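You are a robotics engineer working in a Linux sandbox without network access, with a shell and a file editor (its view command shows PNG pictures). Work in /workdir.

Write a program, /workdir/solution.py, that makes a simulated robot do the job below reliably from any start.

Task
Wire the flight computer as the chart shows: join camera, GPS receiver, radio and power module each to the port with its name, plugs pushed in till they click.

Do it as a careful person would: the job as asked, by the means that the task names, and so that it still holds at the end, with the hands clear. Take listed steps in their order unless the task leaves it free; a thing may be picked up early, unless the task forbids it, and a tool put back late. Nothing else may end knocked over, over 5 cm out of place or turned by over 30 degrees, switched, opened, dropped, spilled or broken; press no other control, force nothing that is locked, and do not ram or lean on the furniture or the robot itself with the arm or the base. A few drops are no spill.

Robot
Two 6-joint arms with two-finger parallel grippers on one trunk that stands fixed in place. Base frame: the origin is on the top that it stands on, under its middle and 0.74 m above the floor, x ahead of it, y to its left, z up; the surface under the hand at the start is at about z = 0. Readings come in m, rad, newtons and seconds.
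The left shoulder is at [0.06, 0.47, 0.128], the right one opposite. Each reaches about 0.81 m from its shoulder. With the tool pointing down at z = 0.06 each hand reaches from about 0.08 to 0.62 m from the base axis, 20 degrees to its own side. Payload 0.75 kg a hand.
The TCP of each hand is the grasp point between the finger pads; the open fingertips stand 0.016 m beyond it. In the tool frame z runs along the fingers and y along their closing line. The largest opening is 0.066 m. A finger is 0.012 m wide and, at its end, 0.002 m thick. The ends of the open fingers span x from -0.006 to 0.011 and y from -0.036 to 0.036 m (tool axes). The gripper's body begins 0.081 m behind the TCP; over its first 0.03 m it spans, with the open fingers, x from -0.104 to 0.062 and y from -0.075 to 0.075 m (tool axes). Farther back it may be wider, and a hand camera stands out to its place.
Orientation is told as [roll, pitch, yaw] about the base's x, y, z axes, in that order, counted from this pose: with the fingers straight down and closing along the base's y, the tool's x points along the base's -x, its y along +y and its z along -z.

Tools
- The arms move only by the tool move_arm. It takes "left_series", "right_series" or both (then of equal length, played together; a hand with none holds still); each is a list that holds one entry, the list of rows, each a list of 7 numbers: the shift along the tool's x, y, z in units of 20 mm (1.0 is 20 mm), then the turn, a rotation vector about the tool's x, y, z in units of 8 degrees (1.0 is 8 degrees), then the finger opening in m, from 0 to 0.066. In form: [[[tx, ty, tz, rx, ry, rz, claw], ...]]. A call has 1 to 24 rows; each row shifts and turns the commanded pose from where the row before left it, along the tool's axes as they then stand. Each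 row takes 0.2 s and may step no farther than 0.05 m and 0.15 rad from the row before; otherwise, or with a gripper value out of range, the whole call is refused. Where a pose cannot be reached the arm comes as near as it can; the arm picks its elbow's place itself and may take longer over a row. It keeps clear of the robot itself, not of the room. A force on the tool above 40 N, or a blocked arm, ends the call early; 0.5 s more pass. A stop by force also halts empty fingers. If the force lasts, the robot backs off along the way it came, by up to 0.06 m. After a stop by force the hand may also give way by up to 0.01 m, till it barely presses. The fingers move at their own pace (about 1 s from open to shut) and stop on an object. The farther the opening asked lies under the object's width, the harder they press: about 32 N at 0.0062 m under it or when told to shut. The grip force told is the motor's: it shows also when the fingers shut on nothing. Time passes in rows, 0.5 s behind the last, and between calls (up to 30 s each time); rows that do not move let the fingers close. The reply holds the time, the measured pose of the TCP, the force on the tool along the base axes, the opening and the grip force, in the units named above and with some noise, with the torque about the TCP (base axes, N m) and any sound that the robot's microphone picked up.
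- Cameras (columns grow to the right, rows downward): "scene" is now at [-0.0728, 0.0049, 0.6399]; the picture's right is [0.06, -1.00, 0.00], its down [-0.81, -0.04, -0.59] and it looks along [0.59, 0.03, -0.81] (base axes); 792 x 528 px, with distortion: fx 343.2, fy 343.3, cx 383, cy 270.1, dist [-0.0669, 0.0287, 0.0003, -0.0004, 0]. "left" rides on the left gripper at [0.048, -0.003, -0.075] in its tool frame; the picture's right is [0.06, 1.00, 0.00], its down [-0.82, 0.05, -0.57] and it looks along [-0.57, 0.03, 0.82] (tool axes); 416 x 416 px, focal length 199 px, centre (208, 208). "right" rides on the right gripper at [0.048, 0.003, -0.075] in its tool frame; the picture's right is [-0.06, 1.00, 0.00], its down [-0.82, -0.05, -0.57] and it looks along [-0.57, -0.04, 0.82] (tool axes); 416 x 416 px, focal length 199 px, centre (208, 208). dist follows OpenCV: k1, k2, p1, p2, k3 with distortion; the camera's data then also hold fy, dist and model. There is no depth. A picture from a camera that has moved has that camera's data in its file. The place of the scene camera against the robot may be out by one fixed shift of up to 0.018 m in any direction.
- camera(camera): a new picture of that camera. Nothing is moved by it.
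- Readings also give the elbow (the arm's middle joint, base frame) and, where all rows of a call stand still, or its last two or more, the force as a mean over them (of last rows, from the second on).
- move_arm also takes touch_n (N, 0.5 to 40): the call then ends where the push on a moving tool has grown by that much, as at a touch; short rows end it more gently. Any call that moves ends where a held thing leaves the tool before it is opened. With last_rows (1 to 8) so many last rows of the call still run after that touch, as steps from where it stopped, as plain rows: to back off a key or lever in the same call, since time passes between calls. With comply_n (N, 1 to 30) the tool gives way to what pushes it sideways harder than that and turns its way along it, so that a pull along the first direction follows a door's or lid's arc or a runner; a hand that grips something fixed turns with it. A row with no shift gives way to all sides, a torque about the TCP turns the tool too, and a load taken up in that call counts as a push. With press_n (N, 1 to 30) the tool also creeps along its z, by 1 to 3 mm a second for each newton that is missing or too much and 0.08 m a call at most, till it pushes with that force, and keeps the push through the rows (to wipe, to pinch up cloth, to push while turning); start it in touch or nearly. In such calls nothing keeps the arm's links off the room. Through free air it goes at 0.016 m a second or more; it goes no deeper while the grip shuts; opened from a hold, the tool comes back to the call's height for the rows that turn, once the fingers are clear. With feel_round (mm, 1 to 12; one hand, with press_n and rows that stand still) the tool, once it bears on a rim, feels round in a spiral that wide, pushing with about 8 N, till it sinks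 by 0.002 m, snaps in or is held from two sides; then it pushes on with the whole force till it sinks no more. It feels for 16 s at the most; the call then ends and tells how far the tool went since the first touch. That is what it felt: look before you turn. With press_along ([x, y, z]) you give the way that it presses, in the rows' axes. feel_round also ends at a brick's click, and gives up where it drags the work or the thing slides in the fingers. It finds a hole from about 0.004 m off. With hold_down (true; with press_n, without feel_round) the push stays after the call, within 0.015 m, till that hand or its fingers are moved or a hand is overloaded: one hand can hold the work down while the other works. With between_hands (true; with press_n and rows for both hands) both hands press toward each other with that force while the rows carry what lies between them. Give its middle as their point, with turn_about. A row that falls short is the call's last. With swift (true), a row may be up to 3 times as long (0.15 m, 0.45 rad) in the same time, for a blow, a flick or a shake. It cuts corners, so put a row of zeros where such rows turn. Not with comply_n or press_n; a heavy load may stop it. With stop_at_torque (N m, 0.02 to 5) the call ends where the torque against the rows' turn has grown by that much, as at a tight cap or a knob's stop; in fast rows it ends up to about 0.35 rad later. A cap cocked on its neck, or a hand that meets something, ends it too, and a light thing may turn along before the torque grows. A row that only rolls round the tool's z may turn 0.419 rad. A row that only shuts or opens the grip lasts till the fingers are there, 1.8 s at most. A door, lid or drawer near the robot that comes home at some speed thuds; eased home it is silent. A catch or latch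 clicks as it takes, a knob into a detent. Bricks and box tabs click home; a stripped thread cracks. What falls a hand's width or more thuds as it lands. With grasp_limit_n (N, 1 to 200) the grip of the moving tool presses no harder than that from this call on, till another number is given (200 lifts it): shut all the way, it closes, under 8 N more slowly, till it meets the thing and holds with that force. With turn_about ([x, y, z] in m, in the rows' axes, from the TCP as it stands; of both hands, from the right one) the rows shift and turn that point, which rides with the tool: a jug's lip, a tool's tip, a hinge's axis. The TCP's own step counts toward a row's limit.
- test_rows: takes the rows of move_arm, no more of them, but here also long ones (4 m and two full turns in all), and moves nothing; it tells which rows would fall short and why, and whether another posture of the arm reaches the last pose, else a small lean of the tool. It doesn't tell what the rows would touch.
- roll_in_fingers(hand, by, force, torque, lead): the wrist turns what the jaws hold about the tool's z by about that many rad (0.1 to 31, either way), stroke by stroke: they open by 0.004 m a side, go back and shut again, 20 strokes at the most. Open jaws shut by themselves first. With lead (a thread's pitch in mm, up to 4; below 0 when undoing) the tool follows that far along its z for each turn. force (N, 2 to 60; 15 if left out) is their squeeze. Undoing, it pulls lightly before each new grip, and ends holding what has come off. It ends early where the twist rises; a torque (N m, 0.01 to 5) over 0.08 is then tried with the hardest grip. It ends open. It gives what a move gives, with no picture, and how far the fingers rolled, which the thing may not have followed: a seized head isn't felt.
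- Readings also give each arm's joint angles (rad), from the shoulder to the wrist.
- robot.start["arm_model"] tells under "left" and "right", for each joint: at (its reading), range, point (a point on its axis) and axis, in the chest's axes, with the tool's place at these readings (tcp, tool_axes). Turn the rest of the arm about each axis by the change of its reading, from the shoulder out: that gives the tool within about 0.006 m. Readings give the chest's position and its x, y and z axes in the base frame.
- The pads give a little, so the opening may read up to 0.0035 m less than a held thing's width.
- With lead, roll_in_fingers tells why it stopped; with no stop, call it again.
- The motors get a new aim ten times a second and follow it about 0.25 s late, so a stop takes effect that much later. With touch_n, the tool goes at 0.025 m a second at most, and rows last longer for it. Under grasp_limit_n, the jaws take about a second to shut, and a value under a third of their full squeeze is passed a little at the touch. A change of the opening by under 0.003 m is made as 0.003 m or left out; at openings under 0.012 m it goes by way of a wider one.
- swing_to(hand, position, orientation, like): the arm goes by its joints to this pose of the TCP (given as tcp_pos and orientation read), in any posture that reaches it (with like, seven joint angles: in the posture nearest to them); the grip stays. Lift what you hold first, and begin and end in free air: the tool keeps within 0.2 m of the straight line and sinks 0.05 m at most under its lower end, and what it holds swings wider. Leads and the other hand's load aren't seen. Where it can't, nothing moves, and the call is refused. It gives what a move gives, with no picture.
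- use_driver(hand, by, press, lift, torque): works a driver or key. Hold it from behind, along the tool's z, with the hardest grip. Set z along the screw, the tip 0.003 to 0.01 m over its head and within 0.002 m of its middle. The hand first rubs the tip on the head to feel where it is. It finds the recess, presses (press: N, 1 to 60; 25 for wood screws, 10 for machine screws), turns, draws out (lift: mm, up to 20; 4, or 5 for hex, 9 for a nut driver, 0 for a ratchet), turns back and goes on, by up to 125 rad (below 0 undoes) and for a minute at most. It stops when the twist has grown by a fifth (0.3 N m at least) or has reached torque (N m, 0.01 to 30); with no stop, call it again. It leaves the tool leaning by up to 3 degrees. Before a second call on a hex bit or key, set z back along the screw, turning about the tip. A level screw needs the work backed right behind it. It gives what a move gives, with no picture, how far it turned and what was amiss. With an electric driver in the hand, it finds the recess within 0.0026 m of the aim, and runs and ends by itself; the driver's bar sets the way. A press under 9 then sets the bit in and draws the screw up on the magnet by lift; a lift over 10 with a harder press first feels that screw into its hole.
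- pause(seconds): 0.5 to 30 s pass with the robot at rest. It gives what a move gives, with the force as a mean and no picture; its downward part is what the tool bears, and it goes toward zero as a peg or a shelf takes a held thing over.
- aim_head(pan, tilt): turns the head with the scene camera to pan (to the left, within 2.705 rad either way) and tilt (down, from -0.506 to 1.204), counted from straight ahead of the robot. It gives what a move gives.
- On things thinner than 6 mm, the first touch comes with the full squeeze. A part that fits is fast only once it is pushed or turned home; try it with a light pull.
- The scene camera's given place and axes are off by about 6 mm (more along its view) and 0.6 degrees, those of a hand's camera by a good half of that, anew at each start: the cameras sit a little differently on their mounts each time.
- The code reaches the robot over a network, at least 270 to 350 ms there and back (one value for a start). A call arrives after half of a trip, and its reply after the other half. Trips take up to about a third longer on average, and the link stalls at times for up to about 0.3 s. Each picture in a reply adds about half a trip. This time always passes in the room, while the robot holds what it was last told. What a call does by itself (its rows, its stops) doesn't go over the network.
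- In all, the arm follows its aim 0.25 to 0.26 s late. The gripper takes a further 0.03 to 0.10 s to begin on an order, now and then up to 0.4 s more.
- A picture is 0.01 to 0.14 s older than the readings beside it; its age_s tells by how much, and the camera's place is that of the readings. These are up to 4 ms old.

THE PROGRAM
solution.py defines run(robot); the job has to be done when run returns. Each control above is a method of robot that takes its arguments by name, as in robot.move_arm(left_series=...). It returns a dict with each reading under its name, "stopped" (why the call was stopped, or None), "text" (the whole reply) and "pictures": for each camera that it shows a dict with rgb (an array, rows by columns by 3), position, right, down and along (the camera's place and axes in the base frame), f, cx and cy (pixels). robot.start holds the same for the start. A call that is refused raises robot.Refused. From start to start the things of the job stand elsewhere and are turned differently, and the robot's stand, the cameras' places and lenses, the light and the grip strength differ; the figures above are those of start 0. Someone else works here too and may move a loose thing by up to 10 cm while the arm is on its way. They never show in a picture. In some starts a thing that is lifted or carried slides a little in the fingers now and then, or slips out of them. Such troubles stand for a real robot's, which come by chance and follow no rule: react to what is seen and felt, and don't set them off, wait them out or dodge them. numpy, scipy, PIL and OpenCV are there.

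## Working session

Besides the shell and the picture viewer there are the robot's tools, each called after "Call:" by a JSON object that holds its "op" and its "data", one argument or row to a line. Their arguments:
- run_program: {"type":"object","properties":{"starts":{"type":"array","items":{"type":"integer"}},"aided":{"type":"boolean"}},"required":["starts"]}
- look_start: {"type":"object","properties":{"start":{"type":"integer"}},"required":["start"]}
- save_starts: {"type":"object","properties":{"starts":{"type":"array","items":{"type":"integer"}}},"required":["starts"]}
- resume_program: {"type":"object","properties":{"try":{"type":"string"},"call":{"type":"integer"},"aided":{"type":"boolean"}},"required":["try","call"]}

Start 0 reads:
time_s: 0.0
left_tcp_pos: [0.3496, 0.0452, 0.2338]
left_orientation: [0.012, 0.009, -0.005]
left_wrist_force: [0.4, 0.2, -1.2]
left_ft_torque: [0.0, 0.01, 0.0]
left_width: 0.0659
left_grasp_force: 0.1
left_joint angles: [0.972, 0.712, 0.0, 0.459, 0.0, 1.988, 0.967]
left_elbow: [0.1961, 0.2709, 0.316]
right_tcp_pos: [0.2833, -0.2117, 0.3159]
right_orientation: [-0.01, 0.009, 0.003]
right_wrist_force: [-0.5, -0.3, 0.0]
right_ft_torque: [0.01, 0.0, -0.01]
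right_width: 0.0659
right_grasp_force: 0.1
right_joint angles: [0.859, -0.007, 0.0, 1.283, 0.0, 1.88, 0.853]
right_elbow: [0.0972, -0.427, 0.4282]
chest position: [-0.0001, 0.0, 0.1279]
chest axes: [[1.0, -0.0002, 0.0], [0.0002, 1.0, 0.0], [0.0, 0.0, 1.0]]
head pan, tilt: [0.056, 0.939]
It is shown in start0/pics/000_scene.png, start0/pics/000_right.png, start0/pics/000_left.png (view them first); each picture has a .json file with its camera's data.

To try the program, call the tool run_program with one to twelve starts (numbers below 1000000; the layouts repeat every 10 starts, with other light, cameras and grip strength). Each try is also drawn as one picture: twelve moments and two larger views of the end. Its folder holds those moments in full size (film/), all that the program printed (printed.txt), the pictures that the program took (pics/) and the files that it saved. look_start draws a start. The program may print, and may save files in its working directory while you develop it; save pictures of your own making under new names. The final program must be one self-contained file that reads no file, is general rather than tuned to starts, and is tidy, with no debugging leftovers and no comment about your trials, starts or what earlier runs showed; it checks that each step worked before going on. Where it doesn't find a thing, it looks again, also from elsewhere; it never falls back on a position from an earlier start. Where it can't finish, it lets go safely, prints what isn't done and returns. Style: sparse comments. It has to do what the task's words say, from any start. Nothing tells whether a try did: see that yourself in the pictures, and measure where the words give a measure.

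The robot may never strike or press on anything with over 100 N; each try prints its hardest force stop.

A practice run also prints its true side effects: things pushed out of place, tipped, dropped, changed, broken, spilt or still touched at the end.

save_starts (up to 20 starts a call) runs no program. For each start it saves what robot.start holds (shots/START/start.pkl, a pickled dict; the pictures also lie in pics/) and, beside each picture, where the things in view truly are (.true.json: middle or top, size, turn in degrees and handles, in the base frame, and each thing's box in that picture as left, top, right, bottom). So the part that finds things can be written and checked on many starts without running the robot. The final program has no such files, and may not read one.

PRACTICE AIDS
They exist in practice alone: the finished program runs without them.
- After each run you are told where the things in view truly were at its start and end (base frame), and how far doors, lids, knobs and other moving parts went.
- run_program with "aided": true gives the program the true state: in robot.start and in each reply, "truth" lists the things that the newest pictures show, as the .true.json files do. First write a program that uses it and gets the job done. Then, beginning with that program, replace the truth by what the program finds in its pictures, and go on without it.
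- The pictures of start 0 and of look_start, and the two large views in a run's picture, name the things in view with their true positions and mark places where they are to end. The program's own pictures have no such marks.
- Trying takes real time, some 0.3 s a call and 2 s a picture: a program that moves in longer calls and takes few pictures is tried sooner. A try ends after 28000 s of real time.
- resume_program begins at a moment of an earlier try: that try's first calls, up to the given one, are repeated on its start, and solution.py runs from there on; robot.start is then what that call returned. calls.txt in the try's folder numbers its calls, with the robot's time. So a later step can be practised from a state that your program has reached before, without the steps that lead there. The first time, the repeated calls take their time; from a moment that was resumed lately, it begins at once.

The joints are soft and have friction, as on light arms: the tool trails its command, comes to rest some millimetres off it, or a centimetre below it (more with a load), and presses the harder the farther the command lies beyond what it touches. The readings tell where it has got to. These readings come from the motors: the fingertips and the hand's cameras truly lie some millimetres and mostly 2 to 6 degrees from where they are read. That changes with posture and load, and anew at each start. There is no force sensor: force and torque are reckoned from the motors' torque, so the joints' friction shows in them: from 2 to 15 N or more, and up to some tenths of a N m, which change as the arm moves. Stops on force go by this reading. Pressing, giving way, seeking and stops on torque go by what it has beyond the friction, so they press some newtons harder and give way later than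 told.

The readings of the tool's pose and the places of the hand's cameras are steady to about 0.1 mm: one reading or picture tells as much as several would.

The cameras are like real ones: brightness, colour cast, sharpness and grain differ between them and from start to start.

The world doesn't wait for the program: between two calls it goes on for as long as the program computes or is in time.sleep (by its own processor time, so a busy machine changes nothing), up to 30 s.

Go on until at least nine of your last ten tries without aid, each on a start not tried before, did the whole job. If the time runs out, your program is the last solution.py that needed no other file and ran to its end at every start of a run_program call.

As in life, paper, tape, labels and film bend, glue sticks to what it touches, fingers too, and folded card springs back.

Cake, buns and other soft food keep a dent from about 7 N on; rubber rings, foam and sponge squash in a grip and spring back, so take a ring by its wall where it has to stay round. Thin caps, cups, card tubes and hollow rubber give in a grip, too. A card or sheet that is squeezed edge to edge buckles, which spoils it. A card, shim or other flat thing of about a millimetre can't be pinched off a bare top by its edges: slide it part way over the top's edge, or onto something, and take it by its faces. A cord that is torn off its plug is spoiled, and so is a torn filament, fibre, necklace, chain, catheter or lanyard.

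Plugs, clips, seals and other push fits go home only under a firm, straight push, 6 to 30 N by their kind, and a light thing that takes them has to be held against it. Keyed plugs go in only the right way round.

```bash
cd /workdir; ls -laR . | head -60; cat start0/pics/*.json; nproc; free -g; python3 -c "import sys, numpy, scipy, cv2; print(sys.version, numpy.__version__, scipy.__version__, cv2.__version__)"
```

```text
.:
total 16
drwxr-xr-x  4 agent agent 4096 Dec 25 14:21 .
drwxr-xr-x 22 root  root  4096 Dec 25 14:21 ..
drwxr-xr-x  2 agent agent 4096 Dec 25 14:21 pics
drwxr-xr-x  3 agent agent 4096 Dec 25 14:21 start0

./pics:
total 8
drwxr-xr-x 2 agent agent 4096 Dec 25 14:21 .
drwxr-xr-x 4 agent agent 4096 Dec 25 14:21 ..

./start0:
total 12
drwxr-xr-x 3 agent agent 4096 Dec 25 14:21 .
drwxr-xr-x 4 agent agent 4096 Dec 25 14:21 ..
drwxr-xr-x 2 agent agent 4096 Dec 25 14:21 pics

./start0/pics:
total 1048
drwxr-xr-x 2 agent agent   4096 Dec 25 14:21 .
drwxr-xr-x 3 agent agent   4096 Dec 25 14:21 ..
-rw-r--r-- 1 agent agent    197 Jan  1  1970 000_left.json
-rw-r--r-- 1 agent agent 264597 Jan  1  1970 000_left.png
-rw-r--r-- 1 agent agent    198 Jan  1  1970 000_right.json
-rw-r--r-- 1 agent agent 240638 Jan  1  1970 000_right.png
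-rw-r--r-- 1 agent agent    278 Jan  1  1970 000_scene.json
-rw-r--r-- 1 agent agent 544239 Jan  1  1970 000_scene.png
{"position": [0.3023, 0.0414, 0.3082], "right": [-0.0549, 0.9984, 0.0143], "down": [0.8217, 0.0369, 0.5688], "along": [0.5674, 0.043, -0.8223], "f": 198.9, "cx": 208.0, "cy": 208.0, "age_s": 0.047}{"position": [0.2363, -0.2088, 0.3919], "right": [0.0566, 0.9983, -0.01], "down": [0.8213, -0.0409, 0.569], "along": [0.5676, -0.0404, -0.8223], "f": 198.9, "cx": 208.0, "cy": 208.0, "age_s": 0.047}{"position": [-0.0728, 0.0049, 0.6399], "right": [0.0552, -0.9985, 0.0], "down": [-0.8059, -0.0445, -0.5903], "along": [0.5894, 0.0326, -0.8072], "f": 343.2, "cx": 383.0, "cy": 270.1, "fy": 343.3, "dist": [-0.0669, 0.0287, 0.0003, -0.0004, 0], "model": "radial", "age_s": 0.042}2
               total        used        free      shared  buff/cache   available
Mem:               3           0           3           0           0           3
Swap:              0           0           0
3.13.15 (main, Aug  5 2026, 12:25:43) [GCC 15.3.0] 2.3.5 1.16.1 4.12.0
```

View /workdir/start0/pics/000_scene.png

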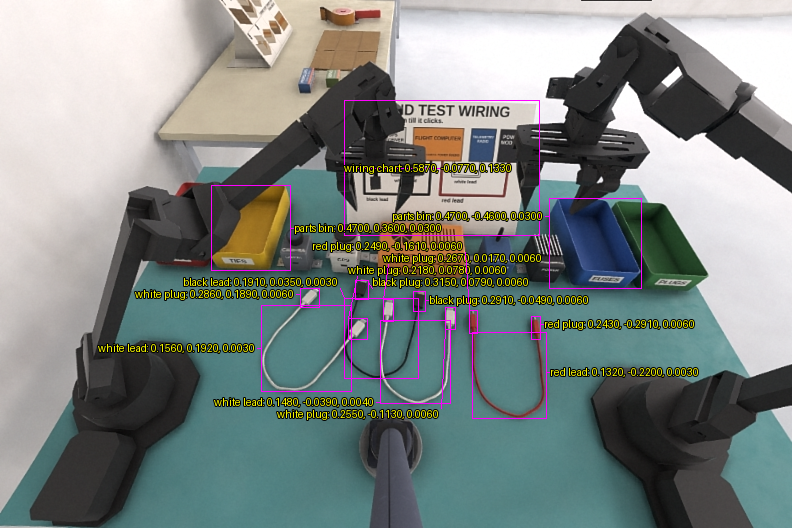

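View /workdir/start0/pics/000_right.png

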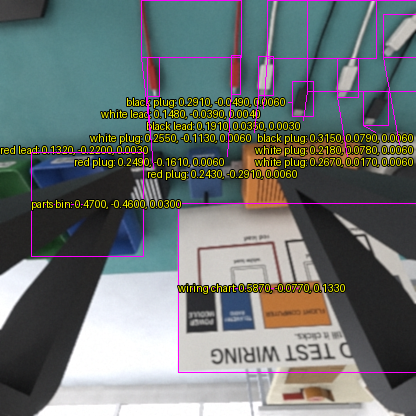

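View /workdir/start0/pics/000_left.png

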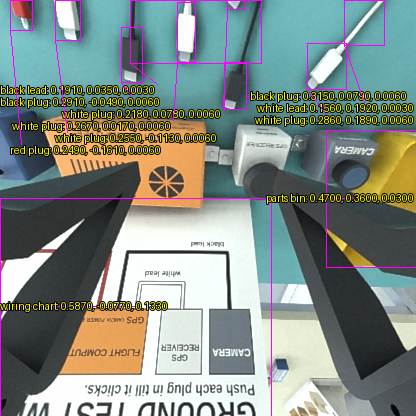

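Call:
{"op": "save_starts", "data": {
  "starts": [0,1,2,3,4,5,6,7,8,9]
}}

```text
shots/0: start.pkl, pics/000_scene.true.json, pics/000_right.true.json, pics/000_left.true.json
shots/1: start.pkl, pics/000_scene.true.json, pics/000_right.true.json, pics/000_left.true.json
shots/2: start.pkl, pics/000_scene.true.json, pics/000_right.true.json, pics/000_left.true.json
shots/3: start.pkl, pics/000_scene.true.json, pics/000_right.true.json, pics/000_left.true.json
shots/4: start.pkl, pics/000_scene.true.json, pics/000_right.true.json, pics/000_left.true.json
shots/5: start.pkl, pics/000_scene.true.json, pics/000_right.true.json, pics/000_left.true.json
shots/6: start.pkl, pics/000_scene.true.json, pics/000_right.true.json, pics/000_left.true.json
shots/7: start.pkl, pics/000_scene.true.json, pics/000_right.true.json, pics/000_left.true.json
shots/8: start.pkl, pics/000_scene.true.json, pics/000_right.true.json, pics/000_left.true.json
shots/9: start.pkl, pics/000_scene.true.json, pics/000_right.true.json, pics/000_left.true.json
```

```bash
cd /workdir; ls -R shots/0; cat shots/0/pics/000_scene.true.json; echo; python3 -c "
import pickle
s=pickle.load(open('shots/0/start.pkl','rb'))
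for k,v in s.items():
    if k=='pictures':
        for c,p in v.items():
            print(c,{a:(b if a!='rgb' else b.shape) for a,b in p.items()})
    else: print(k,':',v)
"
```

```text
shots/0:
pics
start.pkl

shots/0/pics:
000_left.json
000_left.png
000_left.true.json
000_right.json
000_right.png
000_right.true.json
000_scene.json
000_scene.png
000_scene.true.json
{"time_s": 0.0, "things": [{"name": "black lead", "centre": [0.191, 0.035, 0.003], "corners": [[0.292, 0.083, 0.006], [0.155, 0.087, 0.002], [0.135, -0.003, 0.002], [0.268, -0.044, 0.006]], "top_z": 0.006, "box": [344, 298, 418, 378]}, {"name": "black plug", "centre": [0.315, 0.079, 0.006], "size": [0.021, 0.012, 0.051], "yaw": -101.0, "tilt": 90, "foot_top_z": [0.0, 0.012], "box": [355, 280, 368, 299]}, {"name": "black plug", "centre": [0.291, -0.049, 0.006], "size": [0.021, 0.012, 0.051], "yaw": -101.0, "tilt": 90, "foot_top_z": [0.0, 0.012], "box": [413, 291, 425, 311]}, {"name": "white lead", "centre": [0.156, 0.192, 0.003], "corners": [[0.266, 0.201, 0.005], [0.14, 0.255, 0.002], [0.09, 0.178, 0.002], [0.198, 0.09, 0.006]], "top_z": 0.006, "box": [261, 305, 351, 391]}, {"name": "white plug", "centre": [0.286, 0.189, 0.006], "size": [0.018, 0.011, 0.051], "yaw": -121.0, "tilt": 90, "foot_top_z": [0.0, 0.011], "box": [300, 288, 319, 307]}, {"name": "white plug", "centre": [0.218, 0.078, 0.006], "size": [0.018, 0.011, 0.051], "yaw": -121.0, "tilt": 89, "foot_top_z": [0.0, 0.012], "box": [348, 318, 367, 339]}, {"name": "white lead", "centre": [0.148, -0.039, 0.004], "corners": [[0.243, 0.019, 0.005], [0.107, 0.01, 0.006], [0.095, -0.081, 0.002], [0.231, -0.111, 0.005]], "top_z": 0.006, "box": [380, 320, 450, 403]}, {"name": "white plug", "centre": [0.267, 0.017, 0.006], "size": [0.018, 0.011, 0.051], "yaw":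 -95.0, "tilt": 90, "foot_top_z": [0.0, 0.011], "box": [383, 299, 393, 321]}, {"name": "white plug", "centre": [0.255, -0.113, 0.006], "size": [0.018, 0.011, 0.051], "yaw": -95.0, "tilt": 90, "foot_top_z": [0.0, 0.011], "box": [445, 307, 455, 329]}, {"name": "red lead", "centre": [0.132, -0.22, 0.003], "corners": [[0.225, -0.159, 0.006], [0.089, -0.173, 0.002], [0.082, -0.265, 0.002], [0.219, -0.289, 0.006]], "top_z": 0.006, "box": [472, 332, 546, 418]}, {"name": "red plug", "centre": [0.249, -0.161, 0.006], "size": [0.012, 0.012, 0.052], "yaw": -93.0, "tilt": 90, "foot_top_z": [0.0, 0.012], "box": [469, 310, 477, 333]}, {"name": "red plug", "centre": [0.243, -0.291, 0.006], "size": [0.012, 0.012, 0.052], "yaw": -93.0, "tilt": 90, "foot_top_z": [0.0, 0.012], "box": [531, 316, 540, 339]}, {"name": "wiring chart", "centre": [0.587, -0.077, 0.133], "size": [0.42, 0.193, 0.265], "yaw": -88.0, "tilt": 0, "foot_top_z": [0.0, 0.265], "box": [344, 100, 539, 235]}, {"name": "parts bin", "centre": [0.47, 0.36, 0.03], "size": [0.13, 0.23, 0.06], "yaw": -90.0, "tilt": 0, "foot_top_z": [0.0, 0.06], "box": [211, 185, 290, 270]}, {"name": "parts bin", "centre": [0.47, -0.46, 0.03], "size": [0.13, 0.23, 0.06], "yaw": -90.0, "tilt": 0, "foot_top_z": [0.0, 0.06], "box": [549, 198, 641, 288]}]}
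stopped : None
text : time_s: 0.0
left_tcp_pos: [0.3496, 0.0452, 0.2338]
left_orientation: [0.012, 0.009, -0.005]
left_wrist_force: [0.4, 0.2, -1.2]
left_ft_torque: [0.0, 0.01, 0.0]
left_width: 0.0659
left_grasp_force: 0.1
left_joint angles: [0.972, 0.712, 0.0, 0.459, 0.0, 1.988, 0.967]
left_elbow: [0.1961, 0.2709, 0.316]
right_tcp_pos: [0.2833, -0.2117, 0.3159]
right_orientation: [-0.01, 0.009, 0.003]
right_wrist_force: [-0.5, -0.3, 0.0]
right_ft_torque: [0.01, 0.0, -0.01]
right_width: 0.0659
right_grasp_force: 0.1
right_joint angles: [0.859, -0.007, 0.0, 1.283, 0.0, 1.88, 0.853]
right_elbow: [0.0972, -0.427, 0.4282]
chest position: [-0.0001, 0.0, 0.1279]
chest axes: [[1.0, -0.0002, 0.0], [0.0002, 1.0, 0.0], [0.0, 0.0, 1.0]]
head pan, tilt: [0.056, 0.939]
time_s : 0.0
left_tcp_pos : [0.3496, 0.0452, 0.2338]
left_orientation : [0.012, 0.009, -0.005]
left_wrist_force : [0.4, 0.2, -1.2]
left_ft_torque : [0.0, 0.01, 0.0]
left_width : 0.0659
left_grasp_force : 0.1
left_joint angles : [0.972, 0.712, 0.0, 0.459, 0.0, 1.988, 0.967]
left_elbow : [0.1961, 0.2709, 0.316]
right_tcp_pos : [0.2833, -0.2117, 0.3159]
right_orientation : [-0.01, 0.009, 0.003]
right_wrist_force : [-0.5, -0.3, 0.0]
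right_ft_torque : [0.01, 0.0, -0.01]
right_width : 0.0659
right_grasp_force : 0.1
right_joint angles : [0.859, -0.007, 0.0, 1.283, 0.0, 1.88, 0.853]
right_elbow : [0.0972, -0.427, 0.4282]
chest position : [-0.0001, 0.0, 0.1279]
chest axes : [[1.0, -0.0002, 0.0], [0.0002, 1.0, 0.0], [0.0, 0.0, 1.0]]
head pan, tilt : [0.056, 0.939]
scene {'position': array([-0.0728,  0.0049,  0.6399]), 'right': array([ 0.0552, -0.9985,  0.    ]), 'down': array([-0.8059, -0.0445, -0.5903]), 'along': array([ 0.5894,  0.0326, -0.8072]), 'f': 343.2, 'cx': 383.0, 'cy': 270.1, 'fy': 343.3, 'dist': array([-0.0669,  0.0287,  0.0003, -0.0004,  0.    ]), 'model': 'radial', 'age_s': 0.042, 'rgb': (528, 792, 3)}
right {'position': array([ 0.2363, -0.2088,  0.3919]), 'right': array([ 0.0566,  0.9983, -0.01  ]), 'down': array([ 0.8213, -0.0409,  0.569 ]), 'along': array([ 0.5676, -0.0404, -0.8223]), 'f': 198.9, 'cx': 208.0, 'cy': 208.0, 'age_s': 0.047, 'rgb': (416, 416, 3)}
left {'position': array([0.3023, 0.0414, 0.3082]), 'right': array([-0.0549,  0.9984,  0.0143]), 'down': array([0.8217, 0.0369, 0.5688]), 'along': array([ 0.5674,  0.043 , -0.8223]), 'f': 198.9, 'cx': 208.0, 'cy': 208.0, 'age_s': 0.047, 'rgb': (416, 416, 3)}
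arm_model : {'left': {'at': [0.97232, 0.71122, 0.0, 0.4585, 0.0007, 1.98793, 0.96639], 'range': [[-3.05433, 3.05433], [-1.81514, 1.22173], [0.0, 0.0], [0.03491, 3.10669], [-3.05433, 3.05433], [-1.8326, 2.19911], [-3.05433, 3.05433]], 'point': [[0.06, 0.47, -0.048], [0.06, 0.47, 0.0], [0.06, 0.47, 0.0], [0.1958, 0.2709, 0.1884], [0.2995, 0.1188, 0.2665], [0.3514, 0.0428, 0.3055], [0.3504, 0.0441, 0.2008]], 'axis': [[0.0, 0.0, -1.0], [0.8261, 0.5635, 0.0], [0.0, 0.0, 0.0], [0.8261, 0.5635, 0.0], [-0.5188, 0.7606, -0.3903], [0.8263, 0.5632, -0.0006], [0.0096, -0.013, 0.9999]], 'slides': [False, False, False, False, False, False, False], 'tcp': [0.3496, 0.0454, 0.1058], 'tool_axes': [[-0.9999, 0.0052, 0.0088], [0.0053, 0.9999, 0.0129], [-0.0088, 0.013, -0.9999]]}, 'right': {'at': [0.858, -0.0075, 0.0, 1.28334, 0.00017, 1.88024, 0.85434], 'range': [[-3.05433, 3.05433], [-1.81514, 1.22173], [0.0, 0.0], [0.03491, 3.10669], [-3.05433, 3.05433], [-1.8326, 2.19911], [-3.05433, 3.05433]], 'point': [[0.06, -0.47, -0.048], [0.06, -0.47, 0.0], [0.06, -0.47, 0.0], [0.0975, -0.4266, 0.3005], [0.2226, -0.2819, 0.3586], [0.2852, -0.2095, 0.3877], [0.2842, -0.2106, 0.2829]], 'axis': [[0.0, 0.0, 1.0], [-0.7566, 0.6539, 0.0], [0.0, 0.0, 0.0], [-0.7566, 0.6539, 0.0], [0.6257, 0.7239, 0.2907], [-0.7566, 0.6539, 0.0001], [-0.0095, -0.0109, -0.9999]], 'slides': [False, False, False, False, False, False, False], 'tcp': [0.2833, -0.2116, 0.1879], 'tool_axes': [[-1.0, -0.003, 0.0088], [-0.0031, 0.9999, -0.0108], [-0.0087, -0.0109, -0.9999]]}}
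```

View /workdir/shots/0/pics/000_scene.png

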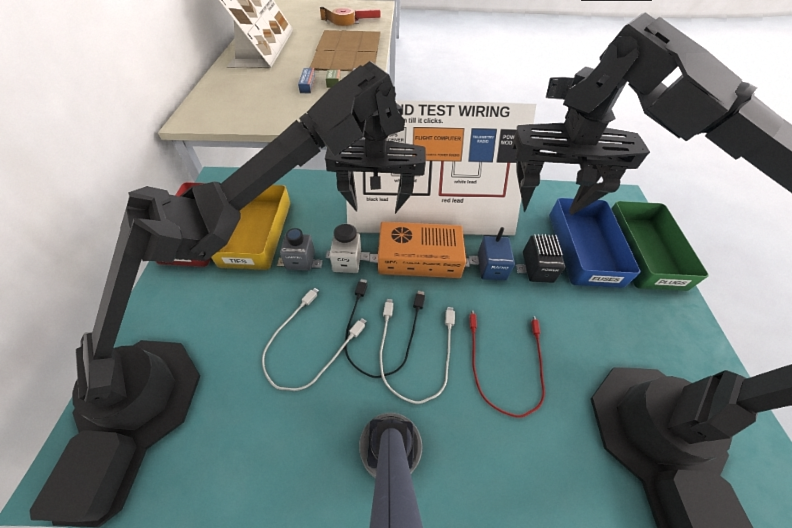

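```bash
cd /workdir; mkdir -p v; python3 -c "
import cv2, numpy as np
ims=[]
for i in range(10):
    im=cv2.imread(f'shots/{i}/pics/000_scene.png')
    c=im[90:440,180:660]
    c=cv2.resize(c,None,fx=2,fy=2,interpolation=cv2.INTER_CUBIC)
    cv2.putText(c,str(i),(10,30),0,1,(0,0,255),2)
    ims.append(c)
for k in range(3):
    g=ims[k*4:k*4+4]
    while len(g)<4: g.append(np.zeros_like(ims[0]))
    cv2.imwrite(f'v/m{k}.png',np.vstack([np.hstack(g[:2]),np.hstack(g[2:])]))
im=cv2.imread('shots/0/pics/000_scene.png')
cv2.imwrite('v/z.png',cv2.resize(im[200:350,260:590],None,fx=5,fy=5,interpolation=cv2.INTER_CUBIC))
"
```

```text
(no output)
```

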